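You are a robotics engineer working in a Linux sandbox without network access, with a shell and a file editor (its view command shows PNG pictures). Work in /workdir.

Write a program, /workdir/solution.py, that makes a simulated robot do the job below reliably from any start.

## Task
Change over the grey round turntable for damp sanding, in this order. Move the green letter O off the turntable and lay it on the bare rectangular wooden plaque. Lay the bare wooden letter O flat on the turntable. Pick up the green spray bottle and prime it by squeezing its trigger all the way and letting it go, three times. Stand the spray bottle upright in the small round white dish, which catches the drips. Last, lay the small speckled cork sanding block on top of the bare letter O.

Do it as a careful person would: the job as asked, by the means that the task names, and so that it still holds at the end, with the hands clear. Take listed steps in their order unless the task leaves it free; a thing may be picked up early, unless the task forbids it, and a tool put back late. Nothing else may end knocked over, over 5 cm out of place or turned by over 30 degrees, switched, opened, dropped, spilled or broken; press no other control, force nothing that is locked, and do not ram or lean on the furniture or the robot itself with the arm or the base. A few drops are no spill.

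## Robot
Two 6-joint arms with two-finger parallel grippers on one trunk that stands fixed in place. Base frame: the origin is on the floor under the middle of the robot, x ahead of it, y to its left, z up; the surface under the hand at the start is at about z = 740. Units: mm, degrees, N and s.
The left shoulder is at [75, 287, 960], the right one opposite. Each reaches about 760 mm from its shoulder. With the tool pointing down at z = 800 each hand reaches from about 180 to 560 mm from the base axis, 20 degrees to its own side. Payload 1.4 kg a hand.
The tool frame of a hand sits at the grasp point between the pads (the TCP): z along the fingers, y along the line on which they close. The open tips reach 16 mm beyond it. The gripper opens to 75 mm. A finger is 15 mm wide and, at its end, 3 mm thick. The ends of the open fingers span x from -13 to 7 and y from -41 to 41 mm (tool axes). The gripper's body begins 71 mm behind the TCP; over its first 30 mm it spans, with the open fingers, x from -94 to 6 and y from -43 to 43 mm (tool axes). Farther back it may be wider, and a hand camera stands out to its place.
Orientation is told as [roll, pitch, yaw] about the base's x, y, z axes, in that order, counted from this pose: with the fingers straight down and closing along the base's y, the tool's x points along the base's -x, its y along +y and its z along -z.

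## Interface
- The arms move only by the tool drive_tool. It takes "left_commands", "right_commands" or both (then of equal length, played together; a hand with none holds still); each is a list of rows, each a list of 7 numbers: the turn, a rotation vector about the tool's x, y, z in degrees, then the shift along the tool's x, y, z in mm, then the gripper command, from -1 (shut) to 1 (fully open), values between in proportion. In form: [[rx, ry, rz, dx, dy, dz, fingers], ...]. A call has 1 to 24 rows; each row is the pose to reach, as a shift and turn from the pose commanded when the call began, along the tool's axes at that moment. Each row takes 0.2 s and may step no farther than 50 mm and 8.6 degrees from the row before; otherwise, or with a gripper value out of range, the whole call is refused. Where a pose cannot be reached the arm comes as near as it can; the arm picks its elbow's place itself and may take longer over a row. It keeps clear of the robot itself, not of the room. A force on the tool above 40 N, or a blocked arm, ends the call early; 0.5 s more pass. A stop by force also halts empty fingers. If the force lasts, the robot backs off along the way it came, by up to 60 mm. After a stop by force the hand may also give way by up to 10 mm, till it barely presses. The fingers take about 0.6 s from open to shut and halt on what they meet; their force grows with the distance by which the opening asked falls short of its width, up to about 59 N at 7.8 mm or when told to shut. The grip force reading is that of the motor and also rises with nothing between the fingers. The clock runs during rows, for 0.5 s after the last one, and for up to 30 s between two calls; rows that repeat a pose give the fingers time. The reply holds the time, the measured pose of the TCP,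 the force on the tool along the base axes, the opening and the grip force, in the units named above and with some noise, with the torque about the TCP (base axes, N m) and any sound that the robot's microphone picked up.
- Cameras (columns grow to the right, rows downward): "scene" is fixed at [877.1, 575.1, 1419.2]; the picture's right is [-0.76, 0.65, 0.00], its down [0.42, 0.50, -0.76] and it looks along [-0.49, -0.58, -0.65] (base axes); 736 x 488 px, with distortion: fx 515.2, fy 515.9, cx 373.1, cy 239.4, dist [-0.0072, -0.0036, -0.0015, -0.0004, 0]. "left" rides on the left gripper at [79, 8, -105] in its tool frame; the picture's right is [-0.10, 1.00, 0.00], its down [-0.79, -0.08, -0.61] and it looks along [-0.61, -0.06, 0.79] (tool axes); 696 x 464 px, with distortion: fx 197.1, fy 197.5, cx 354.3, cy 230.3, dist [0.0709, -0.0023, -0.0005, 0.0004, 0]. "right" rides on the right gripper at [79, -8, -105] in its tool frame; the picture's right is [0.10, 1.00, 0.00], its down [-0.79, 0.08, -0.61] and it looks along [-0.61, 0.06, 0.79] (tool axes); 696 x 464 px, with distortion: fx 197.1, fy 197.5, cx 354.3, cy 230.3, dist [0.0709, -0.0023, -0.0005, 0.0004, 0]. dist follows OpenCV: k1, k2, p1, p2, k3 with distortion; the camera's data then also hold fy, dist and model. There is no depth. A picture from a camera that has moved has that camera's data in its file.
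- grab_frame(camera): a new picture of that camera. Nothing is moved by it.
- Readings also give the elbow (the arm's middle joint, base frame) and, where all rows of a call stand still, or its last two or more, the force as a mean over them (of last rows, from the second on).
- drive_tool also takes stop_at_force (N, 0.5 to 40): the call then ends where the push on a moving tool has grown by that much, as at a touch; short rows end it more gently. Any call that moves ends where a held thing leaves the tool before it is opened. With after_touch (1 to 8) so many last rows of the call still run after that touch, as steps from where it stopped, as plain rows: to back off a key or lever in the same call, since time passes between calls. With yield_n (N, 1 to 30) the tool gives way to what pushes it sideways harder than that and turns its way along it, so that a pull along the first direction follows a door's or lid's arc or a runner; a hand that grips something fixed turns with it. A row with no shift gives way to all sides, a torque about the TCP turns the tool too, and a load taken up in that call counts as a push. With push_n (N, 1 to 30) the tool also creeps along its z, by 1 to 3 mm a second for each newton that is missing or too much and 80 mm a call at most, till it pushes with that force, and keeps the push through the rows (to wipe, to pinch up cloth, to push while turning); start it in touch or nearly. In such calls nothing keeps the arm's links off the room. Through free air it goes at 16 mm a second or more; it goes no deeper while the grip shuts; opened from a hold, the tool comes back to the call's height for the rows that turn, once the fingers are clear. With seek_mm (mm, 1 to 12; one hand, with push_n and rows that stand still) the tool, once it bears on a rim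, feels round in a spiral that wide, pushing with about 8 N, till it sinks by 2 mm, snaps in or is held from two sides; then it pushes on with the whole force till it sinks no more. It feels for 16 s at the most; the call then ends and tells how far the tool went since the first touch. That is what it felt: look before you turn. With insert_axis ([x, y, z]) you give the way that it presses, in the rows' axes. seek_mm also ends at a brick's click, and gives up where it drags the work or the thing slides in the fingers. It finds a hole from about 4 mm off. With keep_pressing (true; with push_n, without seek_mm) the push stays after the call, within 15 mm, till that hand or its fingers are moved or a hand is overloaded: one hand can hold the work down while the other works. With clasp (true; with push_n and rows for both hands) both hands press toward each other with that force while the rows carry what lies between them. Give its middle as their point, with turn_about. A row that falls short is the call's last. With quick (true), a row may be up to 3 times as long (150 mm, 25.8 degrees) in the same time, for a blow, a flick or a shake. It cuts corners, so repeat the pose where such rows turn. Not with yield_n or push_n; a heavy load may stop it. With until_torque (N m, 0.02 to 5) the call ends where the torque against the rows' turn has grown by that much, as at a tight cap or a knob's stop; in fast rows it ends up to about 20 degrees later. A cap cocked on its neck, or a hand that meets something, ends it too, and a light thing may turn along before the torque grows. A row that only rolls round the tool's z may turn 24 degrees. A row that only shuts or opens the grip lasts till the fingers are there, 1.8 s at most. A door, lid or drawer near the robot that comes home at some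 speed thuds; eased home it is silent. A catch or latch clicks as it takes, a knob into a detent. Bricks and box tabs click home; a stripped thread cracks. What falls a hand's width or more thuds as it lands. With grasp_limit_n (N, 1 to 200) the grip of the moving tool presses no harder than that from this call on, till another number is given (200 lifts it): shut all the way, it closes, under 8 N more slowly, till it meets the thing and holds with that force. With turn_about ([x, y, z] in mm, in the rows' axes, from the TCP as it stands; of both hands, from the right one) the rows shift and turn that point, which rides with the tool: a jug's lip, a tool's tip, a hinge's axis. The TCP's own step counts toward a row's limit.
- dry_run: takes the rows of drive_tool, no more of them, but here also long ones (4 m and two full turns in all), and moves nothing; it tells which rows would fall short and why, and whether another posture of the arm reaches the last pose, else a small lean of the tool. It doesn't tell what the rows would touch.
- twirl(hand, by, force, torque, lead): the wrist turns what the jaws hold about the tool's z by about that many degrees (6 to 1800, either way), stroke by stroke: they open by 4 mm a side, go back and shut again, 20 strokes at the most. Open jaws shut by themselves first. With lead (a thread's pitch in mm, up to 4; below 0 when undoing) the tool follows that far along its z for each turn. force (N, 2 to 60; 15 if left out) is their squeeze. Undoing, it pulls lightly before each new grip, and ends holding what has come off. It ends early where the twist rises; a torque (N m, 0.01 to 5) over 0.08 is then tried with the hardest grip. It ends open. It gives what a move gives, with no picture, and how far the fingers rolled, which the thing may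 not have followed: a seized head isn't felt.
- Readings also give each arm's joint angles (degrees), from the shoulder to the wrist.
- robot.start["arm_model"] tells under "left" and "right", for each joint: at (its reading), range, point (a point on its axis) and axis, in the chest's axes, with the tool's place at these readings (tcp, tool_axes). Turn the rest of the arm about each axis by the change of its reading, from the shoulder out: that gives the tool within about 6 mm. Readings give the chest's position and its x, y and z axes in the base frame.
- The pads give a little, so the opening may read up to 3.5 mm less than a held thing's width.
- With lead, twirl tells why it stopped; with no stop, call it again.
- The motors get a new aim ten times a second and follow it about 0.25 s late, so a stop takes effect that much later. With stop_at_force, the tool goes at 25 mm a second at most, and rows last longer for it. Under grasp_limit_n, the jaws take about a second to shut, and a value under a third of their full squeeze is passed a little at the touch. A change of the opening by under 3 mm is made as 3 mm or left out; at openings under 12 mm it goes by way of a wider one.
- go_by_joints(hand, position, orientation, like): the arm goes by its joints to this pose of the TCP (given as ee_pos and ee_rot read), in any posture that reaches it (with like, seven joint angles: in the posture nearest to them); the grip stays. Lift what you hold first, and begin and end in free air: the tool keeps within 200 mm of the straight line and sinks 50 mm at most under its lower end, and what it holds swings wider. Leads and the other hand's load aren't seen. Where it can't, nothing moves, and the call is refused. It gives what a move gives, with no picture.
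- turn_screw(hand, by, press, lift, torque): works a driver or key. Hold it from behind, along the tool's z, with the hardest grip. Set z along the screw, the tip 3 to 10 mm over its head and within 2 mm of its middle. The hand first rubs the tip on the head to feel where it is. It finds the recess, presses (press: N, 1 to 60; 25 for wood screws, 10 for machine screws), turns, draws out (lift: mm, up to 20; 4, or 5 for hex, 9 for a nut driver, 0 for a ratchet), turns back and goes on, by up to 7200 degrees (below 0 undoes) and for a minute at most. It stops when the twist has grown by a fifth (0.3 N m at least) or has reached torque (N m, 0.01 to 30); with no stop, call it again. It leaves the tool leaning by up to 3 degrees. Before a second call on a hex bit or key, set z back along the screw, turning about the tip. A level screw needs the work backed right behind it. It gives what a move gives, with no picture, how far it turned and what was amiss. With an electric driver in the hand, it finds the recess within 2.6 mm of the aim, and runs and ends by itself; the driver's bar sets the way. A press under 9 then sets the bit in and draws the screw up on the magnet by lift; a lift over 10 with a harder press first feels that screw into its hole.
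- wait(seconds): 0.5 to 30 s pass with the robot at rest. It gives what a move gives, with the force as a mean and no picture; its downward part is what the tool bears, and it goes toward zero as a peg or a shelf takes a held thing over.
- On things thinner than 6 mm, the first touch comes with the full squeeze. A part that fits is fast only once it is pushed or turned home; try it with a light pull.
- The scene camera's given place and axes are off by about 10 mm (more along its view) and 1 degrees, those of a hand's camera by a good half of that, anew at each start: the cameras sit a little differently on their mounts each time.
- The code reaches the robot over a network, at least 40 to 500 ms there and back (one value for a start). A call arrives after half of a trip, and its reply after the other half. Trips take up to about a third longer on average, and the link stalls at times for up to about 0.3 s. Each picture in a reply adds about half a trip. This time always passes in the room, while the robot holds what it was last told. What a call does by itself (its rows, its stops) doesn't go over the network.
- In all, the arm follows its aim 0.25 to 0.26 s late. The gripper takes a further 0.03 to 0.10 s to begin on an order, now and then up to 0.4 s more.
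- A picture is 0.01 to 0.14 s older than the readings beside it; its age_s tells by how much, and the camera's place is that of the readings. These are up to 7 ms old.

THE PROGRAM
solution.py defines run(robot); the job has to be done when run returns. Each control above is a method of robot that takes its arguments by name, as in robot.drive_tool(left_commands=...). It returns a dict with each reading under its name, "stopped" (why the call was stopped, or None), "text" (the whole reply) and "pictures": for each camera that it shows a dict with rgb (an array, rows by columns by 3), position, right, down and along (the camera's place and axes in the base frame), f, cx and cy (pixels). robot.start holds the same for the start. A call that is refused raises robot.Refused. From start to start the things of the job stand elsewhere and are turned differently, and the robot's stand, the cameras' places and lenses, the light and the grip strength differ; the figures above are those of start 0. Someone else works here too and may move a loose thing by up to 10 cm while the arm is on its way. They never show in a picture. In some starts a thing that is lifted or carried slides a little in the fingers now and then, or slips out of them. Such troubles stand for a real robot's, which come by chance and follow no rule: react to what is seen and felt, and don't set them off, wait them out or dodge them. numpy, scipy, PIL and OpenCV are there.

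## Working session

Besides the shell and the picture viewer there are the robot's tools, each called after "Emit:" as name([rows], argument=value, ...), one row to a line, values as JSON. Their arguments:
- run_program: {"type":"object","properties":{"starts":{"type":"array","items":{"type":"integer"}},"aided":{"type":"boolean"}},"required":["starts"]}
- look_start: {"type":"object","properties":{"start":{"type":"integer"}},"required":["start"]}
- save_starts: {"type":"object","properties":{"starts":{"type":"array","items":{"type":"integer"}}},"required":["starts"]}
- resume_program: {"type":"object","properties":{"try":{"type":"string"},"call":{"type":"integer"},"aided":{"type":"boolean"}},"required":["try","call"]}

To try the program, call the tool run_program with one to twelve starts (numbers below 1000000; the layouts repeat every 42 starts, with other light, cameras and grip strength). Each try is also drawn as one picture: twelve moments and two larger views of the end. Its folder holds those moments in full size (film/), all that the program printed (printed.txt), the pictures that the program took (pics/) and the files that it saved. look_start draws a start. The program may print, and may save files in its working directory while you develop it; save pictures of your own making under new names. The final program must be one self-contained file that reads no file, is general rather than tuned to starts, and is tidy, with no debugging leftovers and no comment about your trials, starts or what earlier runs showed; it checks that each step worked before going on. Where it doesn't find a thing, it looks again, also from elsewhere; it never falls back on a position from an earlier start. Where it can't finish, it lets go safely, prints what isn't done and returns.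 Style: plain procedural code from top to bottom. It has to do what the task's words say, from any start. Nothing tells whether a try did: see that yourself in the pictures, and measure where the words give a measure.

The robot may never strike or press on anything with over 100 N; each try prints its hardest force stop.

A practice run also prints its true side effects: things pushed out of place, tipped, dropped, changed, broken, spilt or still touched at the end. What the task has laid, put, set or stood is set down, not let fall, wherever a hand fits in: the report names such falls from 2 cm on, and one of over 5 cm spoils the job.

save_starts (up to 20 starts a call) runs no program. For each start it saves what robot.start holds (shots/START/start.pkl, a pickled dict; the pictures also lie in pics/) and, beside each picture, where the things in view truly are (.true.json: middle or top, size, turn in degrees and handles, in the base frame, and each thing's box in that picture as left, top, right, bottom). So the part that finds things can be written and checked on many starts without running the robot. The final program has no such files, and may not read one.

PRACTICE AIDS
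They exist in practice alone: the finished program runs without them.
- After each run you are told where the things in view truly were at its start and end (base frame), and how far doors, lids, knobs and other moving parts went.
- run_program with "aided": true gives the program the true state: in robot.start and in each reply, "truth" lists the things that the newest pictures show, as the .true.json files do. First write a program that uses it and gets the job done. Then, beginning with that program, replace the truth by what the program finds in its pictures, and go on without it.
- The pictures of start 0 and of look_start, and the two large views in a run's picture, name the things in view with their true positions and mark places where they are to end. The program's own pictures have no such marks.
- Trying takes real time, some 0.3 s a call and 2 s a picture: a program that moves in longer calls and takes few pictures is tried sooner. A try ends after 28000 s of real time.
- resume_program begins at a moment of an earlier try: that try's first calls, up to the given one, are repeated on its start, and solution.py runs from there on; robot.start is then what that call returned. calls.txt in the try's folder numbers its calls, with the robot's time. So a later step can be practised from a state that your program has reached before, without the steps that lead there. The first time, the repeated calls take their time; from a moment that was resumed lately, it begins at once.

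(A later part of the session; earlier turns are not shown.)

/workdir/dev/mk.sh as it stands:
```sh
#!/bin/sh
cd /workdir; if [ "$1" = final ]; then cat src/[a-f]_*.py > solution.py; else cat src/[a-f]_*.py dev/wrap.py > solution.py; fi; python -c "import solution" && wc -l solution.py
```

```bash
cd /workdir; cat src/e_motion.py
```

```text
# ---------------------------------------------------------------- moving

HIGH = TABLE + 275  # above every thing of the job
FRICTION = np.array([[0, 0.05, 0.42, 0.4, 0.3, 0.22],  # degrees by which each joint trails its command,
                     [0.4, 1.3, 0, 0, 0, 0]])  # and so many more for each metre of reach
LONGEST_LAG = 42  # an arm that ends its rows much farther than this from its command counts as blocked
BERTH = 22  # the robot halts an arm that comes nearer than this to the other one
SOFTNESS = np.array([0.72, 0.72, 0.72, 5.7, 5.7, 5.7])  # degrees for each N m
WEIGHTS = {"green O": (2, 15), "bare O": (2, 15), "bottle": (5.4, 70), "block": (0.5, 15)}  # N, and the middle's height


def read_pose(reply, hand):
    return pose(reply[hand + "_ee_pos"], turn("xyz", reply[hand + "_ee_rot"]) @ DOWN)


def note(world, reply):
    for hand in SIDE:
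        world["angles"][hand] = backward(hand, read_pose(reply, hand))[0]
        world["width"][hand] = reply[hand + "_width"]


def after_move(world, hand, aim, reply):
    """Notes what a move has done, and raises if it was stopped or lost its load."""
    note(world, reply)
    world["aim"][hand] = read_pose(reply, hand) if reply["stopped"] else aim
    world["parked"].discard(hand)
    check_hold(world)
    if reply["stopped"]:
        raise RuntimeError(f"the {hand} arm {reply['stopped']}")


def check_hold(world):
    """Raises if a thing has left the hand that held it."""
    for hand in SIDE:
        name = held(world, hand)
        if name and world["width"][hand] < WIDTHS[name] - 8:
            count_as_put_down(world, name)
            world["dropped"].add(name)
            world["layings"][name] = 0
            raise RuntimeError(f"the {name} slipped out of the {hand} hand")


def count_as_put_down(world, name, T=None):
    if T is None:
        T = thing_pose(world, name)
        T = level(T, ground(world["belief"], name, T[None, :3, 3])[0])
    world["belief"] = with_thing(world["belief"], name, T, doubt_at_rest(name, T))
    world["credit"][name] = 0


def drive(world, hand, corners):
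    """Commands a hand along straight lines through some poses."""
    aims = [world["aim"][hand]]
    for corner in corners:
        step = untwist(inv(aims[-1]) @ corner)
        count = 1 + int(max(norm(step[:3]) / 35, norm(step[3:]) / 6))
        aims += list(aims[-1] @ twist(np.outer(np.arange(1, count + 1) / count, step)))
    for first in range(1, len(aims), 24):
        batch = np.array(aims[first:first + 24])
        rows = [[*step[3:], *step[:3], world["opening"][hand] / 37.5 - 1]
                for step in untwist(inv(aims[first - 1]) @ batch).tolist()]
        after_move(world, hand, batch[-1], world["robot"].drive_tool(**{hand + "_commands": rows}))


def step_to(world, hand, aim):
    """Commands a pose close by in the base frame, and not from the last command as rows do."""
    orientation = Rotation.from_matrix(aim[:3, :3] @ DOWN).as_euler("xyz", degrees=True)
    after_move(world, hand, aim, world["robot"].go_by_joints(
        hand=hand, position=aim[:3, 3].tolist(), orientation=orientation.tolist(),
        like=np.insert(backward(hand, aim)[0], 2, 0).tolist()))


def set_fingers(world, hand, opening):
    if opening != world["opening"][hand]:
        world["opening"][hand] = opening
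        drive(world, hand, [world["aim"][hand]] * 2)


def sag(world, hand, angles):
    """By how much the joints' commands have to lead to bear what the hand holds."""
    name = held(world, hand)
    if not name:
        return 0 * angles
    weight, height = WEIGHTS[name]
    tools = forward(hand, angles[..., None, :] + np.vstack([np.zeros(6), np.degrees(0.001) * np.eye(6)]))[0]
    heights = apply(tools @ world["belief"]["place"][name], height * UP[None])[..., 0, 2]
    return weight * SOFTNESS * (heights[..., 1:] - heights[..., :1])


def commands(world, hand, path, bearing=1):
    """The poses to command so that the soft joints follow a path of readings against load and friction.

    A joint that goes on the way it came keeps the lead that it has now, so that new tries close in.
    """
    now = world["angles"][hand]
    lead = backward(hand, world["aim"][hand])[0] - now - sag(world, hand, now)
    friction = FRICTION[0] + FRICTION[1] * norm(world["aim"][hand][:2, 3] - [60, 300 * SIDE[hand]]) / 1000
    least, most = np.clip(lead, -friction - 1, -friction), np.clip(lead, friction, friction + 1)
    aims = path + bearing * sag(world, hand, path)
    for k, step in enumerate(np.diff([now, *path], axis=0)):
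        lead = np.clip(lead + 10 * step, least, most)
        aims[k] += lead
    return forward(hand, np.clip(aims, JOINT_LOW + 0.5, JOINT_HIGH - 0.5))[0]


def follow(world, hand, path):
    """Takes an arm along a path of readings: in one go, or step by step where its load makes it lag far."""
    aims = commands(world, hand, path)
    if apart(aims, forward(hand, path)[0])[0].max() < LONGEST_LAG:
        drive(world, hand, aims)
    else:
        for angles in path:
            step_to(world, hand, commands(world, hand, angles[None])[0])


def glide(world, hand, T, stride=8, easing=False):
    """Takes a tool straight to a true pose near by. With easing it hands its load over to what lies beneath."""
    now = tool_pose(world, hand)
    step = untwist(inv(now) @ T)
    count = 1 + int(max(norm(step[:3]), 3 * norm(step[3:])) / stride)
    shares = np.arange(1, count + 1)[:, None] / count
    path = readings_for(world["belief"], hand, now @ twist(shares * step))[0]
    if easing:
        drive(world, hand, commands(world, hand, path, 1 - shares))
    else:
        follow(world, hand, path)


def feel(world, hand, T):
    """Takes a tool slowly to a pose among things, and returns how far off it stays."""
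    miss = np.inf
    for _ in range(3):
        glide(world, hand, T, 4)
        miss, before = apart(tool_pose(world, hand), T)[0], miss
        if miss < 3 or miss > min(25, before - 1.5):
            break
    return miss


def path_cost(world, hand, poses, berth=BERTH):
    """For paths of read poses, what each pose costs in reach and clearance, and its smallest gap."""
    belief, name = world["belief"], held(world, hand)
    angles, stretch = backward(hand, poses)
    margin = np.minimum(stretch, np.minimum(angles - JOINT_LOW, JOINT_HIGH - angles).min(-1))
    solids, neighbour = obstacles(world), other_arm(world, hand)
    known, other, wanted = arm_gaps(world, hand, angles, world["width"][hand], solids)
    points, radii, _ = balls(belief, hand, angles, world["width"][hand])
    gaps = np.minimum(np.minimum(known, other), distance(neighbour, points, 85 + berth) - radii - berth)
    wanted = np.minimum(wanted + 22, 45)
    if name:
        load = apply(true_arm(belief, hand, angles)[0] @ belief["place"][name], LOADS[name])
        gap = np.minimum(np.minimum(distance(solids + neighbour, load, 40), load[..., 2] - TABLE), clutter_gap(world, load))
        gaps, wanted = np.concatenate([gaps, gap.min(-1, keepdims=True)], -1), np.r_[wanted, 35]
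    cost = (4 * np.maximum(0, 1 - gaps / wanted) ** 2 + np.maximum(0, -gaps)).max(-1)
    cost += 2 * np.maximum(0, 1 - margin) + 2 * ramp(stretch, 18, 0) ** 2
    cost[..., 1:] += np.maximum(0, np.abs(np.diff(angles, axis=-2)).max(-1) - 15)
    return cost, np.minimum(gaps.min(-1), margin + 5)


def route(world, hand, goal, berth):
    """A path of readings up to a goal: the joints' own way, bent round whatever is in it."""
    start = world["angles"][hand]
    ends = forward(hand, np.array([start, goal]))[0]
    shares = np.linspace(0, 1, int(np.clip(max(np.abs(goal - start).max() / 3.5, apart(*ends)[0] / 16), 9, 48)))
    direct = forward(hand, start + np.outer(shares, goal - start))[0]
    if held(world, hand):
        upward = unit(ends[0, 2, :3] + np.outer(shares, ends[1, 2, :3] - ends[0, 2, :3]))
        leaning = np.einsum("nij,nj->ni", direct[:, :3, :3], upward)
        righting = np.cross(leaning, UP) / np.sinc(np.arccos(np.clip(leaning[:, 2:], -0.99, 1)) / np.pi)
        direct[:, :3, :3] = Rotation.from_rotvec(righting).as_matrix() @ direct[:, :3, :3]
    knots = [0, 0.14, 0.38, 0.62, 0.86, 1]
    hats = np.array([np.interp(shares, knots, np.eye(6)[k]) for k in range(1, 5)]).T
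    arches = [aside * turn("z", heading)[:, 0] + height * UP for height in (0, 30, 60, 110, 170, 240)
              for aside, heading in [(0, 0)] + [(90, heading) for heading in range(0, 360, 60)]]
    bends = np.array([0.6, 1, 1, 0.6])[:, None] * np.array(arches)[:, None]
    spread = np.full((4, 3), 20 + 0.1 * apart(*ends)[0])
    for count in range(24):
        paths = pose(hats @ bends) @ direct
        cost, gaps = path_cost(world, hand, paths, berth)
        length = norm(np.diff(paths[..., :3, 3], axis=1), axis=-1).sum(1)
        dip = np.maximum(0, ends[:, 2, 3].min() - 10 - paths[..., 2, 3]).sum(1)
        order = np.argsort(cost.sum(1) + length / 100 + dip / 20)
        best, best_cost, gap = paths[order[0]], cost[order[0]], gaps[order[0]]
        if best_cost.max() < 0.3 + best_cost[[0, -1]].max() and (best_cost.mean() < 0.3 or count > 8):
            break
        elite = bends[order[:8]]
        spread = 0.7 * spread + 0.3 * elite.std(0) if count else spread
        noise = world["dice"].standard_normal((2, 100, 4, 3))
        bends = np.concatenate([elite, elite[0] + 0.7 * spread * (noise[0] + noise[1, :, :1])])
    if gap.min() < min(2, gap[0] - 3, gap[-1] - 3):
        raise RuntimeError(f"no clear path for the {hand} arm")
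    return backward(hand, best[1:])[0]


def renew_aim(world, hand):
    """Commands the pose that a hand has: rows count from the last command, which a stop leaves in doubt."""
    angles = world["angles"][hand]
    try:
        step_to(world, hand, forward(hand, np.clip(angles + sag(world, hand, angles), JOINT_LOW + 0.5, JOINT_HIGH - 0.5))[0])
    except world["robot"].Refused as refusal:
        print("Going on from the last command:", refusal)


def travel(world, hand, T):
    """Takes a tool through free air to a true pose."""
    for count in range(3):
        renew_aim(world, hand)
        follow(world, hand, route(world, hand, readings_for(world["belief"], hand, T)[0], BERTH + 10 * count))
        if apart(tool_pose(world, hand), T)[0] < 20:
            return
    raise RuntimeError(f"the {hand} hand did not arrive")


def lift(world, hand, height):
    """Raises a hand, first sideways if something is in the way above it or its load."""
    asides = np.array([np.zeros(3)] + [far * turn("z", heading)[:, 0] for far in (12, 25, 45) for heading in range(0, 360, 30)])
    rises = np.r_[8, 12, 14, 16, np.linspace(20, max(height, 20), 5)]
    shifts = asides[:, None] * np.clip((np.arange(9) - 1) / 2, 0, 1)[:, None] + np.outer(rises, UP)
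    paths = pose(shifts) @ forward(hand, world["angles"][hand])[0]
    best = paths[(path_cost(world, hand, paths)[0].sum(1) + norm(asides, axis=1) / 4).argmin()]
    follow(world, hand, backward(hand, best)[0])


def park(world, hand):
    """Folds an idle arm up at its own side, where it hides least from the scene camera."""
    if hand in world["parked"] or held(world, hand):
        return
    belief = world["belief"]
    swings = np.arange(-20, 121, 10)
    headings = SIDE[hand] * swings
    poses = pointing([60, 300 * SIDE[hand], HIGH + 35] + 270 * turn("z", headings)[..., 0], headings, 20)
    cost = posture_cost(world, hand, poses, 75, obstacles(world), 0 * UP) + np.abs(swings - 50) / 30
    eye = camera_pose(world["views"][0], belief)[:3, 3]
    points = np.concatenate([apply(T, LOADS[name][::6]) for name, T in obstacles(world)[1:]])
    for k, angles in enumerate(readings_for(belief, hand, poses)[0]):
        cost[k] += 30 * hidden(arm_solids(belief, hand, angles, 75), points, eye).mean()
    travel(world, hand, poses[cost.argmin()])
    world["parked"].add(hand)


# ---------------------------------------------------------------- looking

SPOTS = FIELD[::10, ::10].reshape(-1, 3) + (TABLE + 20) * UP


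def take_picture(world, camera):
    """A view from a camera, once the arms have stopped swinging."""
    for _ in range(4):
        before = dict(world["angles"])
        note(world, world["robot"].wait(seconds=0.5))
        if max(np.abs(world["angles"][hand] - before[hand]).max() for hand in SIDE) < 0.35:
            break
    check_hold(world)
    return prepare(world, camera, world["robot"].grab_frame(camera=camera)["pictures"][camera])


def look(world, camera, wanted=(), anywhere=False):
    return study(world, take_picture(world, camera), wanted, anywhere)


def nearness(places, radius):
    """For each spot of the table, how near it is to one of some poses, from 0 to 1."""
    return np.max([np.exp(-0.5 * (norm(SPOTS[:, :2] - T[:2, 3], axis=1) / radius) ** 2) for T in places], 0)


def best_view(world, hand, spots, interest, flank):
    """The high pose from which a hand's camera sees most of interest: its worth, and how well it sees each spot.

    A flank is a direction across which the camera is to look.
    """
    bearing, far, height, askew, tilt = world["dice"].uniform([-120, 200, 0, -50, 0], [120, 640, 50, 50, 55], (1500, 5)).T
    places = [60, 300 * SIDE[hand], HIGH] + far[:, None] * turn("z", bearing)[..., 0] + np.outer(height, UP)
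    poses = pointing(places, bearing + askew, tilt)
    for way in (-15, HOVER):
        poses = poses[posture_cost(world, hand, poses, 75, obstacles(world) + other_arm(world, hand), way * UP) < 0.5]
    cameras = poses @ world["mount"][hand]
    local = apply(inv(cameras), spots)
    across, down = (local[..., k] / np.maximum(local[..., 2], 1) for k in (0, 1))
    shown = (ramp(np.abs(across), 1.4, 1) * ramp(down, -1.05, -0.85) * ramp(norm(local, axis=-1), 750, 300)
             * ramp(down - 0.5 * ramp(np.abs(across), 0.4, 1.1), 0, -0.2)
             * (1 - (unit(spots - cameras[:, None, :3, 3]) @ flank) ** 2))
    solids = obstacles(world, *(name for name in THINGS if name != "bottle")) + other_arm(world, hand)
    options = [(0, hand, None, None)]
    for k in np.argsort(-shown @ interest)[:25]:
        clear = shown[k] * ~hidden(solids, spots, cameras[k, :3, 3])
        options.append((clear @ interest, hand, poses[k], clear))
    return max(options, key=lambda option: option[0])


def go_and_see(world, hands, interest):
    """Brings a free hand to the best view of the table. Returns its picture and how well that shows each spot."""
    _, hand, T, shown = max((best_view(world, hand, SPOTS, interest, 0 * UP) for hand in hands), key=lambda option: option[0])
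    if T is None:
        raise RuntimeError("no place to look from")
    travel(world, hand, T)
    set_fingers(world, hand, 75)
    return take_picture(world, hand), shown


def watch_bottle(world, hand):
    """Brings the free hand to where its camera sees the bottle's broad side and the dish below it, if it can."""
    bottle = thing_pose(world, "bottle")
    spots = np.vstack([apply(bottle, LOADS["bottle"][::2]), apply(thing_pose(world, "dish"), LOADS["dish"])])
    worth, _, T, _ = best_view(world, hand, spots, np.full(len(spots), 1 / len(spots)), bottle[:3, 0])
    if worth > 0.05:
        travel(world, hand, T)


def calibrate(world, hand):
    """Finds how a hand's camera sits, from a picture of the fingers against the room. Returns that view."""
    if tool_pose(world, hand)[2, 3] < HIGH - 45:
        set_fingers(world, hand, 20)
    lift(world, hand, HIGH - tool_pose(world, hand)[2, 3])
    for heading in SIDE[hand] * np.array([5, 30, -15]):
        travel(world, hand, pointing([60, 300 * SIDE[hand], HIGH + 130] + 450 * turn("z", heading)[:, 0], heading, 72))
        set_fingers(world, hand, 75)
        view = take_picture(world, hand)
        belief, marks = fit(world["belief"], view, FINGERS)
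        if min(marks.get(name, (0, 0))[0] for name in FINGERS) > 0.25:
            world["belief"] = belief
            return view
    raise RuntimeError(f"the {hand} camera does not show the fingers")


def survey(world):
    """Finds every thing with two cameras, and charts what else stands on the table."""
    views, unseen = world["views"], np.ones(len(SPOTS))

    def doubtful():
        return [name for name in THINGS if len(world["witnesses"][name]) < 2]

    def examine(view):
        views.append(view)
        study(world, view, doubtful(), True)

    study(world, views[0], doubtful(), True)
    finger_views = [calibrate(world, hand) for hand in SIDE]
    for view in views[1:3]:
        study(world, view, doubtful(), True)
    for count in range(10):
        if count >= 3 and not doubtful():
            break
        places = world["belief"]["place"]
        sure = [T for name, T in places.items() if name not in doubtful()] or [pose([450, 0, TABLE])]
        interest = nearness([*places.values(), *sure], 90)
        if count and doubtful():
            interest = 0.4 * nearness(sure, 300) + 4 * nearness([places.get(name, sure[0]) for name in doubtful()], 50)
        view, shown = go_and_see(world, [list(SIDE)[count]] if count < 2 else SIDE, interest * unseen)
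        unseen *= 1 - 0.85 * shown
        examine(view)
        if count >= 2:
            park(world, OTHER[view["camera"]])
            examine(take_picture(world, "scene"))
    places, world["belief"] = world["belief"]["place"], first_belief()
    for view in finger_views:
        study(world, view)
    for name, T in places.items():
        world["belief"] = with_thing(world["belief"], name, T, RESTING)
    for view in views:
        study(world, view)
    missing = [name for name in THINGS if name not in places]
    if missing:
        raise RuntimeError("did not find the " + " nor the ".join(missing))
    chart_table(world)


def locate(world, *names):
    """Makes sure of where things are: by the scene camera, else from ever new places."""
    def missing():
        return [name for name in names if lost(world, name)]

    look(world, "scene", names)
    hands = [hand for hand in SIDE if not held(world, hand)]
    unseen = np.ones(len(SPOTS))
    for count in range(6):
        if not missing():
            return
        interest = nearness([thing_pose(world, name) for name in missing()], 70 + 50 * count)
        view, shown = go_and_see(world, hands, interest * unseen)
        unseen *= 1 - 0.7 * shown
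        study(world, view, missing(), count > 1)
        if missing() and count % 2:
            for hand in hands:
                park(world, hand)
            look(world, "scene", missing(), count > 1)
    if missing():
        raise RuntimeError("lost sight of the " + " and the ".join(missing()))
```

```bash
cd /workdir; dev/mk.sh; grep -n "^_SLIPS" solution.py
```

```text
1893 solution.py
1804:_SLIPS=[]
```

Emit:
run_program(starts=[56,58,76,79,71,42,43,44,45,46,47,49], aided=true)

```text
start 56: the program ran to its end; ended at 707 s after 388 calls; force stops 0; side effects: none; picture: runs/029_start56/film.png
truly, at the start (base frame, mm): ring letter middle [637.0, -146.0, 813.0], turned 59.0 degrees; bare plaque middle [699.0, 43.0, 749.0], turned -32.0 degrees; bare oh letter middle [415.0, -235.0, 755.0], turned 140.0 degrees; banding wheel top top [636.0, -127.0, 798.0], turned -135.0 degrees; water mister middle [540.0, 228.0, 852.0], turned 123.0 degrees; small spray bottle trigger middle [557.0, 203.0, 920.0], turned to -0.0 degrees (shut 0.0, open 20.0); mixing dish middle [760.0, 279.0, 754.0], turned 133.0 degrees; sanding block middle [430.0, 30.0, 755.0], turned 59.0 degrees; jar lid middle [355.0, -589.0, 819.0], turned 160.0 degrees; mosaic letter middle [171.0, -421.0, 755.0], turned -135.0 degrees; stencilled tee letter middle [257.0, -329.0, 755.0], turned -135.0 degrees; sage paint jar middle [355.0, -589.0, 782.0], turned 160.0 degrees; tub lid middle [117.0, -596.0, 789.0], turned 171.0 degrees; filler tub middle [117.0, -596.0, 765.0], turned 171.0 degrees; grey paintbrush middle [492.0, -496.0, 746.0], turned -57.0 degrees; black paintbrush middle [298.0, -753.0, 829.0], turned -174.0 degrees
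truly, at the end (base frame, mm): ring letter middle [694.0, 50.0, 773.0], turned 59.0 degrees; bare plaque middle [701.0, 43.0, 749.0], turned -32.0 degrees; bare oh letter middle [638.0, -126.0, 813.0], turned 110.0 degrees; water mister middle [765.0, 278.0, 862.0], turned -179.0 degrees; small spray bottle trigger middle [791.0, 278.0, 932.0], turned to -0.0 degrees (shut 0.0, open 20.0); mixing dish middle [763.0, 279.0, 754.0], turned 135.0 degrees; sanding block middle [643.0, -128.0, 844.0], turned 14.0 degrees; jar lid middle [355.0, -589.0, 819.0], turned 160.0 degrees; tub lid middle [117.0, -596.0, 789.0], turned 171.0 degrees; sage paint jar middle [355.0, -589.0, 782.0], turned 160.0 degrees; mosaic letter middle [171.0, -421.0, 755.0], turned -135.0 degrees; filler tub middle [117.0, -596.0, 765.0], turned 171.0 degrees; black paintbrush middle [298.0, -753.0, 829.0], turned -174.0 degrees; stencilled tee letter middle [257.0, -329.0, 755.0], turned -135.0 degrees; jar lid middle [149.0, -739.0, 805.0], turned -142.0 degrees; bottle cap middle [208.0, -846.0, 934.0], turned -164.0 degrees
truly, parts that move: small spray bottle trigger turns from 0 (shut) to 20 (open) degrees: -0 at the start, -0 to 20 on the way, -0 at the end; banding wheel head turns from 0 (shut) to 360 (open) degrees: 0 at the start, -1.7 to 3 on the way, 3 at the end; glue gun trigger turns from 0 (shut) to 22 (open) degrees: -0 at the start, -0 to -0 on the way, -0 at the end
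The turntable is changed over.

start 58: the program ran to its end; ended at 476 s after 281 calls; force stops 0; side effects: none; picture: runs/029_start58/film.png
truly, at the start (base frame, mm): ring letter middle [687.0, -8.0, 813.0], turned 15.0 degrees; bare plaque middle [604.0, 153.0, 749.0], turned -176.0 degrees; bare oh letter middle [601.0, -290.0, 755.0], turned -164.0 degrees; banding wheel top top [690.0, -40.0, 798.0], turned -90.0 degrees; water mister middle [348.0, -23.0, 852.0], turned 143.0 degrees; small spray bottle trigger middle [372.0, -42.0, 920.0], turned to -0.0 degrees (shut 0.0, open 20.0); mixing dish middle [467.0, 321.0, 754.0], turned -118.0 degrees; sanding block middle [366.0, -184.0, 755.0], turned 49.0 degrees
truly, at the end (base frame, mm): ring letter middle [610.0, 151.0, 773.0], turned 94.0 degrees; bare plaque middle [606.0, 152.0, 749.0], turned -176.0 degrees; bare oh letter middle [682.0, -48.0, 813.0], turned -88.0 degrees; banding wheel top top [690.0, -40.0, 798.0], turned -89.0 degrees; water mister middle [479.0, 322.0, 862.0], turned -171.0 degrees; small spray bottle trigger middle [509.0, 328.0, 930.0], turned to -0.0 degrees (shut 0.0, open 20.0); mixing dish middle [471.0, 321.0, 754.0], turned -118.0 degrees; sanding block middle [690.0, -46.0, 844.0], turned 14.0 degrees; stencilled serif letter middle [463.0, -743.0, 755.0], turned -90.0 degrees; mosaic letter middle [568.0, -577.0, 755.0], turned -90.0 degrees
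truly, parts that move: small spray bottle trigger turns from 0 (shut) to 20 (open) degrees: -0 at the start, -0 to 20 on the way, -0 at the end; banding wheel head turns from 0 (shut) to 360 (open) degrees: -0 at the start, -1.3 to 2.5 on the way, 0.7 at the end; glue gun trigger turns from 0 (shut) to 22 (open) degrees: -0 at the start, -0 to -0 on the way, -0 at the end
Trouble: the fingers did not get down round the green O
The turntable is changed over.

start 76: the program ran to its end; ended at 614 s after 281 calls; force stops 0; side effects: none; picture: runs/029_start76/film.png
truly, at the start (base frame, mm): ring letter middle [615.0, -147.0, 813.0], turned -172.0 degrees; bare plaque middle [728.0, -44.0, 749.0], turned -63.0 degrees; bare oh letter middle [397.0, -115.0, 755.0], turned 167.0 degrees; banding wheel top top [601.0, -163.0, 798.0], turned -135.0 degrees; water mister middle [470.0, 178.0, 852.0], turned -33.0 degrees; small spray bottle trigger middle [444.0, 194.0, 920.0], turned to -0.0 degrees (shut 0.0, open 20.0); mixing dish middle [610.0, 245.0, 754.0], turned -46.0 degrees; sanding block middle [293.0, 12.0, 755.0], turned -128.0 degrees; stencilled tee letter middle [222.0, -365.0, 755.0], turned -135.0 degrees; banding wheel head middle [601.0, -163.0, 792.0], turned to 0.0 degrees (shut 0.0, open 360.0); banding wheel middle [601.0, -163.0, 762.0], turned -135.0 degrees; mosaic letter middle [135.0, -457.0, 755.0], turned -135.0 degrees
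truly, at the end (base frame, mm): ring letter middle [724.0, -17.0, 773.0], turned -116.0 degrees; bare plaque middle [739.0, -42.0, 749.0], turned -66.0 degrees; bare oh letter middle [609.0, -158.0, 813.0], turned 168.0 degrees; banding wheel top top [601.0, -163.0, 798.0], turned -140.0 degrees; water mister middle [601.0, 246.0, 862.0], turned 3.0 degrees; small spray bottle trigger middle [569.0, 246.0, 929.0], turned to -0.0 degrees (shut 0.0, open 20.0); mixing dish middle [610.0, 245.0, 754.0], turned -46.0 degrees; sanding block middle [612.0, -158.0, 844.0], turned -117.0 degrees; jar lid middle [319.0, -624.0, 819.0], turned 160.0 degrees; sage paint jar middle [319.0, -624.0, 782.0], turned 160.0 degrees; mosaic letter middle [135.0, -457.0, 755.0], turned -135.0 degrees; stencilled tee letter middle [222.0, -365.0, 755.0], turned -135.0 degrees; tub lid middle [81.0, -632.0, 789.0], turned 171.0 degrees; filler tub middle [81.0, -632.0, 765.0], turned 171.0 degrees; black paintbrush middle [263.0, -789.0, 829.0], turned -174.0 degrees; grey paintbrush middle [457.0, -532.0, 746.0], turned -57.0 degrees
truly, parts that move: small spray bottle trigger turns from 0 (shut) to 20 (open) degrees: -0 at the start, -0 to 20 on the way, -0 at the end; banding wheel head turns from 0 (shut) to 360 (open) degrees: 0 at the start, -9.3 to 0 on the way, -5.4 at the end
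Trouble: the block is not where it was
The turntable is changed over.

start 79: the program ran to its end; ended at 550 s after 342 calls; force stops 0; side effects: none; picture: runs/029_start79/film.png
truly, at the start (base frame, mm): ring letter middle [631.0, -230.0, 813.0], turned -129.0 degrees; bare plaque middle [726.0, -80.0, 749.0], turned 137.0 degrees; bare oh letter middle [277.0, -153.0, 755.0], turned -44.0 degrees; banding wheel top top [636.0, -198.0, 798.0], turned -135.0 degrees; water mister middle [595.0, 51.0, 852.0], turned 163.0 degrees; small spray bottle trigger middle [624.0, 42.0, 920.0], turned to -0.0 degrees (shut 0.0, open 20.0); mixing dish middle [738.0, 222.0, 754.0], turned 171.0 degrees; sanding block middle [442.0, -91.0, 755.0], turned -21.0 degrees; mosaic letter middle [171.0, -492.0, 755.0], turned -135.0 degrees; stencilled tee letter middle [258.0, -400.0, 755.0], turned -135.0 degrees; jar lid middle [355.0, -659.0, 819.0], turned 160.0 degrees; tub lid middle [117.0, -667.0, 789.0], turned 171.0 degrees; sage paint jar middle [355.0, -659.0, 782.0], turned 160.0 degrees; grey paintbrush middle [492.0, -567.0, 746.0], turned -57.0 degrees; black paintbrush middle [298.0, -824.0, 829.0], turned -174.0 degrees; jar lid middle [149.0, -810.0, 805.0], turned -142.0 degrees
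truly, at the end (base frame, mm): ring letter middle [718.0, -43.0, 773.0], turned -108.0 degrees; bare plaque middle [730.0, -80.0, 749.0], turned 136.0 degrees; bare oh letter middle [640.0, -194.0, 813.0], turned -93.0 degrees; banding wheel top top [636.0, -198.0, 798.0], turned -133.0 degrees; water mister middle [747.0, 225.0, 862.0], turned 172.0 degrees; small spray bottle trigger middle [778.0, 224.0, 930.0], turned to -0.0 degrees (shut 0.0, open 20.0); mixing dish middle [739.0, 222.0, 754.0], turned 171.0 degrees; sanding block middle [643.0, -195.0, 844.0], turned -5.0 degrees; mosaic letter middle [171.0, -492.0, 755.0], turned -135.0 degrees; jar lid middle [355.0, -659.0, 819.0], turned 160.0 degrees; stencilled tee letter middle [258.0, -400.0, 755.0], turned -135.0 degrees; tub lid middle [117.0, -667.0, 789.0], turned 171.0 degrees; sage paint jar middle [355.0, -659.0, 782.0], turned 160.0 degrees; filler tub middle [117.0, -667.0, 765.0], turned 171.0 degrees; black paintbrush middle [298.0, -824.0, 829.0], turned -174.0 degrees; jar lid middle [149.0, -810.0, 805.0], turned -142.0 degrees
truly, parts that move: small spray bottle trigger turns from 0 (shut) to 20 (open) degrees: -0 at the start, -0 to 20 on the way, -0 at the end; banding wheel head turns from 0 (shut) to 360 (open) degrees: 0 at the start, -0.5 to 4.2 on the way, 1.5 at the end; glue gun trigger turns from 0 (shut) to 22 (open) degrees: -0 at the start, -0 to -0 on the way, -0 at the end
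The turntable is changed over.

start 71: the program ran to its end; ended at 519 s after 363 calls; force stops 0; side effects: none; picture: runs/029_start71/film.png
truly, at the start (base frame, mm): ring letter middle [605.0, -146.0, 813.0], turned 21.0 degrees; bare plaque middle [726.0, -47.0, 749.0], turned -61.0 degrees; bare oh letter middle [280.0, -83.0, 755.0], turned 29.0 degrees; banding wheel top top [601.0, -163.0, 798.0], turned -135.0 degrees; water mister middle [586.0, 71.0, 852.0], turned -37.0 degrees; small spray bottle trigger middle [562.0, 90.0, 920.0], turned to -0.0 degrees (shut 0.0, open 20.0); mixing dish middle [554.0, 258.0, 754.0], turned 109.0 degrees; sanding block middle [422.0, -16.0, 755.0], turned -153.0 degrees; stencilled tee letter middle [222.0, -365.0, 755.0], turned -135.0 degrees; banding wheel head middle [601.0, -163.0, 792.0], turned to -0.0 degrees (shut 0.0, open 360.0); banding wheel middle [601.0, -163.0, 762.0], turned -135.0 degrees; mosaic letter middle [135.0, -457.0, 755.0], turned -135.0 degrees
truly, at the end (base frame, mm): ring letter middle [715.0, -22.0, 773.0], turned 40.0 degrees; bare plaque middle [726.0, -47.0, 749.0], turned -61.0 degrees; bare oh letter middle [606.0, -160.0, 813.0], turned -81.0 degrees; water mister middle [546.0, 258.0, 861.0], turned -2.0 degrees; small spray bottle trigger middle [513.0, 260.0, 928.0], turned to -0.0 degrees (shut 0.0, open 20.0); mixing dish middle [557.0, 258.0, 754.0], turned 109.0 degrees; sanding block middle [607.0, -164.0, 844.0], turned -174.0 degrees; jar lid middle [319.0, -624.0, 819.0], turned 160.0 degrees; sage paint jar middle [319.0, -624.0, 782.0], turned 160.0 degrees; mosaic letter middle [135.0, -457.0, 755.0], turned -135.0 degrees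; stencilled tee letter middle [222.0, -365.0, 755.0], turned -135.0 degrees; tub lid middle [81.0, -632.0, 789.0], turned 171.0 degrees; filler tub middle [81.0, -632.0, 765.0], turned 171.0 degrees; black paintbrush middle [263.0, -789.0, 829.0], turned -174.0 degrees; grey paintbrush middle [457.0, -532.0, 746.0], turned -57.0 degrees; jar lid middle [114.0, -775.0, 805.0], turned -142.0 degrees
truly, parts that move: small spray bottle trigger turns from 0 (shut) to 20 (open) degrees: -0 at the start, -0 to 20 on the way, -0 at the end; banding wheel head turns from 0 (shut) to 360 (open) degrees: -0 at the start, -0.4 to 2.7 on the way, 2.7 at the end; glue gun trigger turns from 0 (shut) to 22 (open) degrees: -0 at the start, -0 to -0 on the way, -0 at the end
The turntable is changed over.

start 42: the program ran to its end; ended at 1301 s after 664 calls; force stops 0; side effects: sanding block on the floor; picture: runs/029_start42/film.png
truly, at the start (base frame, mm): ring letter middle [608.0, -172.0, 813.0], turned 1.0 degrees; bare plaque middle [688.0, -22.0, 749.0], turned -38.0 degrees; bare oh letter middle [337.0, -218.0, 755.0], turned 6.0 degrees; banding wheel top top [601.0, -163.0, 798.0], turned -135.0 degrees; water mister middle [524.0, 80.0, 852.0], turned 149.0 degrees; small spray bottle trigger middle [550.0, 64.0, 920.0], turned to -0.0 degrees (shut 0.0, open 20.0); mixing dish middle [591.0, 282.0, 754.0], turned -137.0 degrees; sanding block middle [311.0, -3.0, 755.0], turned 140.0 degrees; stencilled tee letter middle [222.0, -365.0, 755.0], turned -135.0 degrees; banding wheel head middle [601.0, -163.0, 792.0], turned to 0.0 degrees (shut 0.0, open 360.0); banding wheel middle [601.0, -163.0, 762.0], turned -135.0 degrees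; mosaic letter middle [135.0, -457.0, 755.0], turned -135.0 degrees
truly, at the end (base frame, mm): ring letter middle [690.0, -6.0, 773.0], turned -103.0 degrees; bare plaque middle [688.0, -22.0, 749.0], turned -38.0 degrees; bare oh letter middle [601.0, -161.0, 813.0], turned -80.0 degrees; banding wheel top top [601.0, -163.0, 798.0], turned -132.0 degrees; water mister middle [600.0, 280.0, 861.0], turned 177.0 degrees; small spray bottle trigger middle [632.0, 276.0, 928.0], turned to -0.0 degrees (shut 0.0, open 20.0); mixing dish middle [590.0, 282.0, 754.0], turned -138.0 degrees; jar lid middle [319.0, -624.0, 819.0], turned 160.0 degrees; sage paint jar middle [319.0, -624.0, 782.0], turned 160.0 degrees; mosaic letter middle [135.0, -457.0, 755.0], turned -135.0 degrees; stencilled tee letter middle [222.0, -365.0, 755.0], turned -135.0 degrees; tub lid middle [81.0, -632.0, 789.0], turned 171.0 degrees; filler tub middle [81.0, -632.0, 765.0], turned 171.0 degrees; black paintbrush middle [263.0, -789.0, 829.0], turned -174.0 degrees; grey paintbrush middle [457.0, -532.0, 746.0], turned -57.0 degrees; crumpled glove middle [423.0, -648.0, 746.0]
truly, parts that move: small spray bottle trigger turns from 0 (shut) to 20 (open) degrees: -0 at the start, -0 to 20 on the way, -0 at the end; banding wheel head turns from 0 (shut) to 360 (open) degrees: 0 at the start, 0 to 3.1 on the way, 2.9 at the end
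Trouble: the green O slipped out of the right hand
Trouble: the right hand did not come in line with the green O
Trouble: the right hand did not come in line with the green O
Trouble: the green O met something before it was down
Trouble: the green O slipped out of the right hand
Trouble: the right hand did not come in line with the plaque
Trouble: lost sight of the block
Trouble: lost sight of the block
Trouble: lost sight of the block
Trouble: lost sight of the block
Trouble: lost sight of the block
Trouble: lost sight of the block
Trouble: lost sight of the block
Not done: lay the block on the bare O; check that all of it holds

start 43: the program ran to its end; ended at 515 s after 268 calls; force stops 0; side effects: none; picture: runs/029_start43/film.png
truly, at the start (base frame, mm): ring letter middle [626.0, 18.0, 813.0], turned -170.0 degrees; bare plaque middle [670.0, 169.0, 749.0], turned 9.0 degrees; bare oh letter middle [507.0, -190.0, 755.0], turned -83.0 degrees; banding wheel top top [640.0, 10.0, 798.0], turned -90.0 degrees; water mister middle [445.0, 97.0, 852.0], turned 96.0 degrees; small spray bottle trigger middle [448.0, 67.0, 920.0], turned to -0.0 degrees (shut 0.0, open 20.0); mixing dish middle [419.0, 363.0, 754.0], turned 143.0 degrees; sanding block middle [293.0, -114.0, 755.0], turned 82.0 degrees; mosaic letter middle [518.0, -527.0, 755.0], turned -90.0 degrees; stencilled tee letter middle [515.0, -401.0, 755.0], turned -90.0 degrees; stencilled serif letter middle [413.0, -693.0, 755.0], turned -90.0 degrees
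truly, at the end (base frame, mm): ring letter middle [678.0, 189.0, 773.0], turned -120.0 degrees; bare plaque middle [672.0, 168.0, 749.0], turned 9.0 degrees; bare oh letter middle [636.0, 18.0, 813.0], turned -75.0 degrees; banding wheel top top [640.0, 10.0, 798.0], turned -92.0 degrees; water mister middle [428.0, 364.0, 862.0], turned -178.0 degrees; small spray bottle trigger middle [459.0, 367.0, 929.0], turned to -0.0 degrees (shut 0.0, open 20.0); mixing dish middle [419.0, 363.0, 754.0], turned 143.0 degrees; sanding block middle [642.0, 20.0, 844.0], turned 24.0 degrees; stencilled serif letter middle [413.0, -693.0, 755.0], turned -90.0 degrees; mosaic letter middle [518.0, -527.0, 755.0], turned -90.0 degrees; stencilled tee letter middle [515.0, -401.0, 755.0], turned -90.0 degrees
truly, parts that move: small spray bottle trigger turns from 0 (shut) to 20 (open) degrees: -0 at the start, -0 to 20 on the way, -0 at the end; banding wheel head turns from 0 (shut) to 360 (open) degrees: -0 at the start, -4.3 to -0 on the way, -1.8 at the end; glue gun trigger turns from 0 (shut) to 22 (open) degrees: -0 at the start, -0 to -0 on the way, -0 at the end
The turntable is changed over.

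start 44: the program ran to its end; ended at 606 s after 340 calls; force stops 0; side effects: none; picture: runs/029_start44/film.png
truly, at the start (base frame, mm): ring letter middle [584.0, -195.0, 813.0], turned 47.0 degrees; bare plaque middle [657.0, 8.0, 749.0], turned -46.0 degrees; bare oh letter middle [386.0, -273.0, 755.0], turned 77.0 degrees; banding wheel top top [601.0, -163.0, 798.0], turned -135.0 degrees; water mister middle [560.0, 185.0, 852.0], turned -135.0 degrees; small spray bottle trigger middle [581.0, 206.0, 920.0], turned to -0.0 degrees (shut 0.0, open 20.0); mixing dish middle [748.0, 257.0, 754.0], turned -132.0 degrees; sanding block middle [299.0, 29.0, 755.0], turned 20.0 degrees; jar lid middle [319.0, -624.0, 819.0], turned 160.0 degrees; stencilled tee letter middle [222.0, -365.0, 755.0], turned -135.0 degrees; mosaic letter middle [135.0, -457.0, 755.0], turned -135.0 degrees; sage paint jar middle [319.0, -624.0, 782.0], turned 160.0 degrees; tub lid middle [81.0, -632.0, 789.0], turned 171.0 degrees; filler tub middle [81.0, -632.0, 765.0], turned 171.0 degrees; grey paintbrush middle [457.0, -532.0, 746.0], turned -57.0 degrees; black paintbrush middle [262.0, -789.0, 829.0], turned -174.0 degrees
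truly, at the end (base frame, mm): ring letter middle [657.0, 14.0, 773.0], turned -130.0 degrees; bare plaque middle [657.0, 8.0, 749.0], turned -46.0 degrees; bare oh letter middle [603.0, -161.0, 813.0], turned 110.0 degrees; water mister middle [759.0, 256.0, 862.0], turned 179.0 degrees; small spray bottle trigger middle [790.0, 254.0, 929.0], turned to -0.0 degrees (shut 0.0, open 20.0); mixing dish middle [750.0, 258.0, 754.0], turned -133.0 degrees; sanding block middle [604.0, -164.0, 844.0], turned 14.0 degrees; jar lid middle [319.0, -624.0, 819.0], turned 160.0 degrees; sage paint jar middle [319.0, -624.0, 782.0], turned 160.0 degrees; mosaic letter middle [135.0, -457.0, 755.0], turned -135.0 degrees; stencilled tee letter middle [222.0, -365.0, 755.0], turned -135.0 degrees; tub lid middle [81.0, -632.0, 789.0], turned 171.0 degrees; filler tub middle [81.0, -632.0, 765.0], turned 171.0 degrees; black paintbrush middle [262.0, -789.0, 829.0], turned -174.0 degrees; grey paintbrush middle [457.0, -532.0, 746.0], turned -57.0 degrees; jar lid middle [113.0, -775.0, 805.0], turned -142.0 degrees
truly, parts that move: small spray bottle trigger turns from 0 (shut) to 20 (open) degrees: -0 at the start, -0 to 20 on the way, -0 at the end; banding wheel head turns from 0 (shut) to 360 (open) degrees: 0 at the start, 0 to 7 on the way, 7 at the end; glue gun trigger turns from 0 (shut) to 22 (open) degrees: -0 at the start, -0 to -0 on the way, -0 at the end
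The turntable is changed over.

start 45: the program ran to its end; ended at 604 s after 334 calls; force stops 0; side effects: none; picture: runs/029_start45/film.png
truly, at the start (base frame, mm): ring letter middle [582.0, -170.0, 813.0], turned 100.0 degrees; bare plaque middle [698.0, 8.0, 749.0], turned 134.0 degrees; bare oh letter middle [284.0, -106.0, 755.0], turned -150.0 degrees; banding wheel top top [601.0, -163.0, 798.0], turned -135.0 degrees; water mister middle [487.0, 198.0, 852.0], turned -139.0 degrees; small spray bottle trigger middle [510.0, 218.0, 920.0], turned to -0.0 degrees (shut 0.0, open 20.0); mixing dish middle [691.0, 291.0, 754.0], turned -17.0 degrees; sanding block middle [517.0, 14.0, 755.0], turned 109.0 degrees; jar lid middle [319.0, -624.0, 819.0], turned 160.0 degrees; stencilled tee letter middle [222.0, -365.0, 755.0], turned -135.0 degrees; mosaic letter middle [135.0, -457.0, 755.0], turned -135.0 degrees; sage paint jar middle [319.0, -624.0, 782.0], turned 160.0 degrees; grey paintbrush middle [457.0, -532.0, 746.0], turned -57.0 degrees; crumpled glove middle [423.0, -648.0, 746.0]; black paintbrush middle [263.0, -789.0, 829.0], turned -174.0 degrees; crumpled glove middle [428.0, -718.0, 745.0]
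truly, at the end (base frame, mm): ring letter middle [701.0, 4.0, 773.0], turned 45.0 degrees; bare plaque middle [698.0, 8.0, 749.0], turned 134.0 degrees; bare oh letter middle [602.0, -161.0, 813.0], turned 112.0 degrees; water mister middle [700.0, 286.0, 862.0], turned 174.0 degrees; small spray bottle trigger middle [730.0, 282.0, 930.0], turned to -0.0 degrees (shut 0.0, open 20.0); mixing dish middle [692.0, 291.0, 754.0], turned -17.0 degrees; sanding block middle [604.0, -164.0, 844.0], turned 19.0 degrees; jar lid middle [319.0, -624.0, 819.0], turned 160.0 degrees; sage paint jar middle [319.0, -624.0, 782.0], turned 160.0 degrees; mosaic letter middle [135.0, -457.0, 755.0], turned -135.0 degrees; tub lid middle [81.0, -632.0, 789.0], turned 171.0 degrees; stencilled tee letter middle [222.0, -365.0, 755.0], turned -135.0 degrees; filler tub middle [81.0, -632.0, 765.0], turned 171.0 degrees; black paintbrush middle [263.0, -789.0, 829.0], turned -174.0 degrees; grey paintbrush middle [457.0, -532.0, 746.0], turned -57.0 degrees; jar lid middle [114.0, -775.0, 805.0], turned -142.0 degrees
truly, parts that move: small spray bottle trigger turns from 0 (shut) to 20 (open) degrees: -0 at the start, -0 to 20 on the way, -0 at the end; banding wheel head turns from 0 (shut) to 360 (open) degrees: -0 at the start, -0 to 4.1 on the way, 4.1 at the end; glue gun trigger turns from 0 (shut) to 22 (open) degrees: -0 at the start, -0 to -0 on the way, -0 at the end; glue gun switch slides from 0 (shut) to 16 (open) mm: 0 at the start, 0 to 0 on the way, 0 at the end
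Trouble: the block is not where it was
The turntable is changed over.

start 46: the program ran to its end; ended at 630 s after 395 calls; force stops 0; side effects: none; picture: runs/029_start46/film.png
truly, at the start (base frame, mm): ring letter middle [661.0, -146.0, 813.0], turned -32.0 degrees; bare plaque middle [718.0, 20.0, 749.0], turned -49.0 degrees; bare oh letter middle [416.0, -215.0, 755.0], turned -104.0 degrees; banding wheel top top [636.0, -127.0, 798.0], turned -135.0 degrees; water mister middle [492.0, 164.0, 852.0], turned 146.0 degrees; small spray bottle trigger middle [517.0, 146.0, 920.0], turned to -0.0 degrees (shut 0.0, open 20.0); mixing dish middle [748.0, 313.0, 754.0], turned 11.0 degrees; sanding block middle [395.0, 43.0, 755.0], turned -142.0 degrees; stencilled tee letter middle [257.0, -329.0, 755.0], turned -135.0 degrees; banding wheel head middle [636.0, -127.0, 792.0], turned to 0.0 degrees (shut 0.0, open 360.0); mosaic letter middle [171.0, -421.0, 755.0], turned -135.0 degrees; banding wheel middle [636.0, -127.0, 762.0], turned -135.0 degrees
truly, at the end (base frame, mm): ring letter middle [714.0, 37.0, 773.0], turned -133.0 degrees; bare plaque middle [719.0, 19.0, 749.0], turned -49.0 degrees; bare oh letter middle [635.0, -122.0, 813.0], turned -71.0 degrees; banding wheel top top [636.0, -127.0, 798.0], turned -134.0 degrees; water mister middle [752.0, 309.0, 862.0], turned -179.0 degrees; small spray bottle trigger middle [778.0, 307.0, 931.0], turned to -0.0 degrees (shut 0.0, open 20.0); mixing dish middle [748.0, 313.0, 754.0], turned 10.0 degrees; sanding block middle [640.0, -122.0, 844.0], turned -166.0 degrees; jar lid middle [355.0, -589.0, 819.0], turned 160.0 degrees; tub lid middle [117.0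, -596.0, 789.0], turned 171.0 degrees; sage paint jar middle [355.0, -589.0, 782.0], turned 160.0 degrees; mosaic letter middle [171.0, -421.0, 755.0], turned -135.0 degrees; black paintbrush middle [298.0, -753.0, 829.0], turned -174.0 degrees; stencilled tee letter middle [257.0, -329.0, 755.0], turned -135.0 degrees; jar lid middle [149.0, -739.0, 805.0], turned -142.0 degrees; bottle cap middle [208.0, -846.0, 934.0], turned -164.0 degrees
truly, parts that move: small spray bottle trigger turns from 0 (shut) to 20 (open) degrees: -0 at the start, -0 to 20 on the way, -0 at the end; banding wheel head turns from 0 (shut) to 360 (open) degrees: 0 at the start, -3.1 to 0.8 on the way, 0.8 at the end; glue gun trigger turns from 0 (shut) to 22 (open) degrees: -0 at the start, -0 to -0 on the way, -0 at the end
Trouble: the bare O slipped out of the right hand
The turntable is changed over.

start 47: the program ran to its end; ended at 584 s after 317 calls; force stops 0; side effects: none; picture: runs/029_start47/film.png
truly, at the start (base frame, mm): ring letter middle [622.0, -162.0, 813.0], turned 68.0 degrees; bare plaque middle [687.0, -4.0, 749.0], turned 135.0 degrees; bare oh letter middle [346.0, -259.0, 755.0], turned -128.0 degrees; banding wheel top top [601.0, -163.0, 798.0], turned -135.0 degrees; water mister middle [541.0, 209.0, 852.0], turned -122.0 degrees; small spray bottle trigger middle [557.0, 235.0, 920.0], turned to -0.0 degrees (shut 0.0, open 20.0); mixing dish middle [702.0, 243.0, 754.0], turned -41.0 degrees; sanding block middle [346.0, -54.0, 755.0], turned 144.0 degrees; stencilled tee letter middle [222.0, -365.0, 755.0], turned -135.0 degrees; banding wheel head middle [601.0, -163.0, 792.0], turned to 0.0 degrees (shut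 0.0, open 360.0); banding wheel middle [601.0, -163.0, 762.0], turned -135.0 degrees; mosaic letter middle [135.0, -457.0, 755.0], turned -135.0 degrees
truly, at the end (base frame, mm): ring letter middle [686.0, -1.0, 773.0], turned 46.0 degrees; bare plaque middle [688.0, -4.0, 749.0], turned 135.0 degrees; bare oh letter middle [602.0, -162.0, 813.0], turned -94.0 degrees; water mister middle [712.0, 236.0, 861.0], turned 178.0 degrees; small spray bottle trigger middle [742.0, 231.0, 929.0], turned to -0.0 degrees (shut 0.0, open 20.0); mixing dish middle [703.0, 243.0, 754.0], turned -40.0 degrees; sanding block middle [602.0, -163.0, 844.0], turned 174.0 degrees; jar lid middle [319.0, -624.0, 819.0], turned 160.0 degrees; sage paint jar middle [319.0, -624.0, 782.0], turned 160.0 degrees; mosaic letter middle [135.0, -457.0, 755.0], turned -135.0 degrees; stencilled tee letter middle [222.0, -365.0, 755.0], turned -135.0 degrees; tub lid middle [81.0, -632.0, 789.0], turned 171.0 degrees; filler tub middle [81.0, -632.0, 765.0], turned 171.0 degrees; black paintbrush middle [263.0, -789.0, 829.0], turned -174.0 degrees; grey paintbrush middle [457.0, -532.0, 746.0], turned -57.0 degrees; jar lid middle [114.0, -775.0, 805.0], turned -142.0 degrees
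truly, parts that move: small spray bottle trigger turns from 0 (shut) to 20 (open) degrees: -0 at the start, -0 to 20 on the way, -0 at the end; banding wheel head turns from 0 (shut) to 360 (open) degrees: 0 at the start, -1.3 to 0.4 on the way, 0.4 at the end; glue gun trigger turns from 0 (shut) to 22 (open) degrees: -0 at the start, -0 to -0 on the way, -0 at the end; glue gun switch slides from 0 (shut) to 16 (open) mm: 0 at the start, 0 to 0 on the way, 0 at the end
The turntable is changed over.

start 49: the program ran to its end; ended at 432 s after 267 calls; force stops 0; side effects: none; picture: runs/029_start49/film.png
truly, at the start (base frame, mm): ring letter middle [575.0, -247.0, 813.0], turned 127.0 degrees; bare plaque middle [665.0, -76.0, 749.0], turned 141.0 degrees; bare oh letter middle [389.0, -372.0, 755.0], turned -51.0 degrees; banding wheel top top [601.0, -233.0, 798.0], turned -135.0 degrees; water mister middle [389.0, 81.0, 852.0], turned -132.0 degrees; small spray bottle trigger middle [409.0, 104.0, 920.0], turned to -0.0 degrees (shut 0.0, open 20.0); mixing dish middle [563.0, 130.0, 754.0], turned 158.0 degrees; sanding block middle [446.0, -114.0, 755.0], turned -124.0 degrees; stencilled tee letter middle [222.0, -436.0, 755.0], turned -135.0 degrees; banding wheel head middle [601.0, -233.0, 792.0], turned to -0.0 degrees (shut 0.0, open 360.0); banding wheel middle [601.0, -233.0, 762.0], turned -135.0 degrees; mosaic letter middle [135.0, -527.0, 755.0], turned -135.0 degrees
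truly, at the end (base frame, mm): ring letter middle [663.0, -60.0, 773.0], turned 56.0 degrees; bare plaque middle [665.0, -76.0, 749.0], turned 141.0 degrees; bare oh letter middle [602.0, -231.0, 813.0], turned -55.0 degrees; banding wheel top top [601.0, -233.0, 798.0], turned -142.0 degrees; water mister middle [572.0, 133.0, 862.0], turned -141.0 degrees; small spray bottle trigger middle [597.0, 150.0, 930.0], turned to -0.0 degrees (shut 0.0, open 20.0); mixing dish middle [565.0, 132.0, 754.0], turned 158.0 degrees; sanding block middle [601.0, -228.0, 844.0], turned -142.0 degrees; stencilled tee letter middle [222.0, -436.0, 755.0], turned -135.0 degrees; jar lid middle [319.0, -695.0, 819.0], turned 160.0 degrees; mosaic letter middle [135.0, -527.0, 755.0], turned -135.0 degrees; sage paint jar middle [319.0, -695.0, 782.0], turned 160.0 degrees; tub lid middle [81.0, -703.0, 789.0], turned 171.0 degrees; grey paintbrush middle [457.0, -603.0, 746.0], turned -57.0 degrees; filler tub middle [81.0, -703.0, 765.0], turned 171.0 degrees; crumpled glove middle [423.0, -719.0, 746.0]
truly, parts that move: small spray bottle trigger turns from 0 (shut) to 20 (open) degrees: -0 at the start, -0 to 20 on the way, -0 at the end; banding wheel head turns from 0 (shut) to 360 (open) degrees: -0 at the start, -6.8 to -0 on the way, -6.8 at the end
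The turntable is changed over.
```

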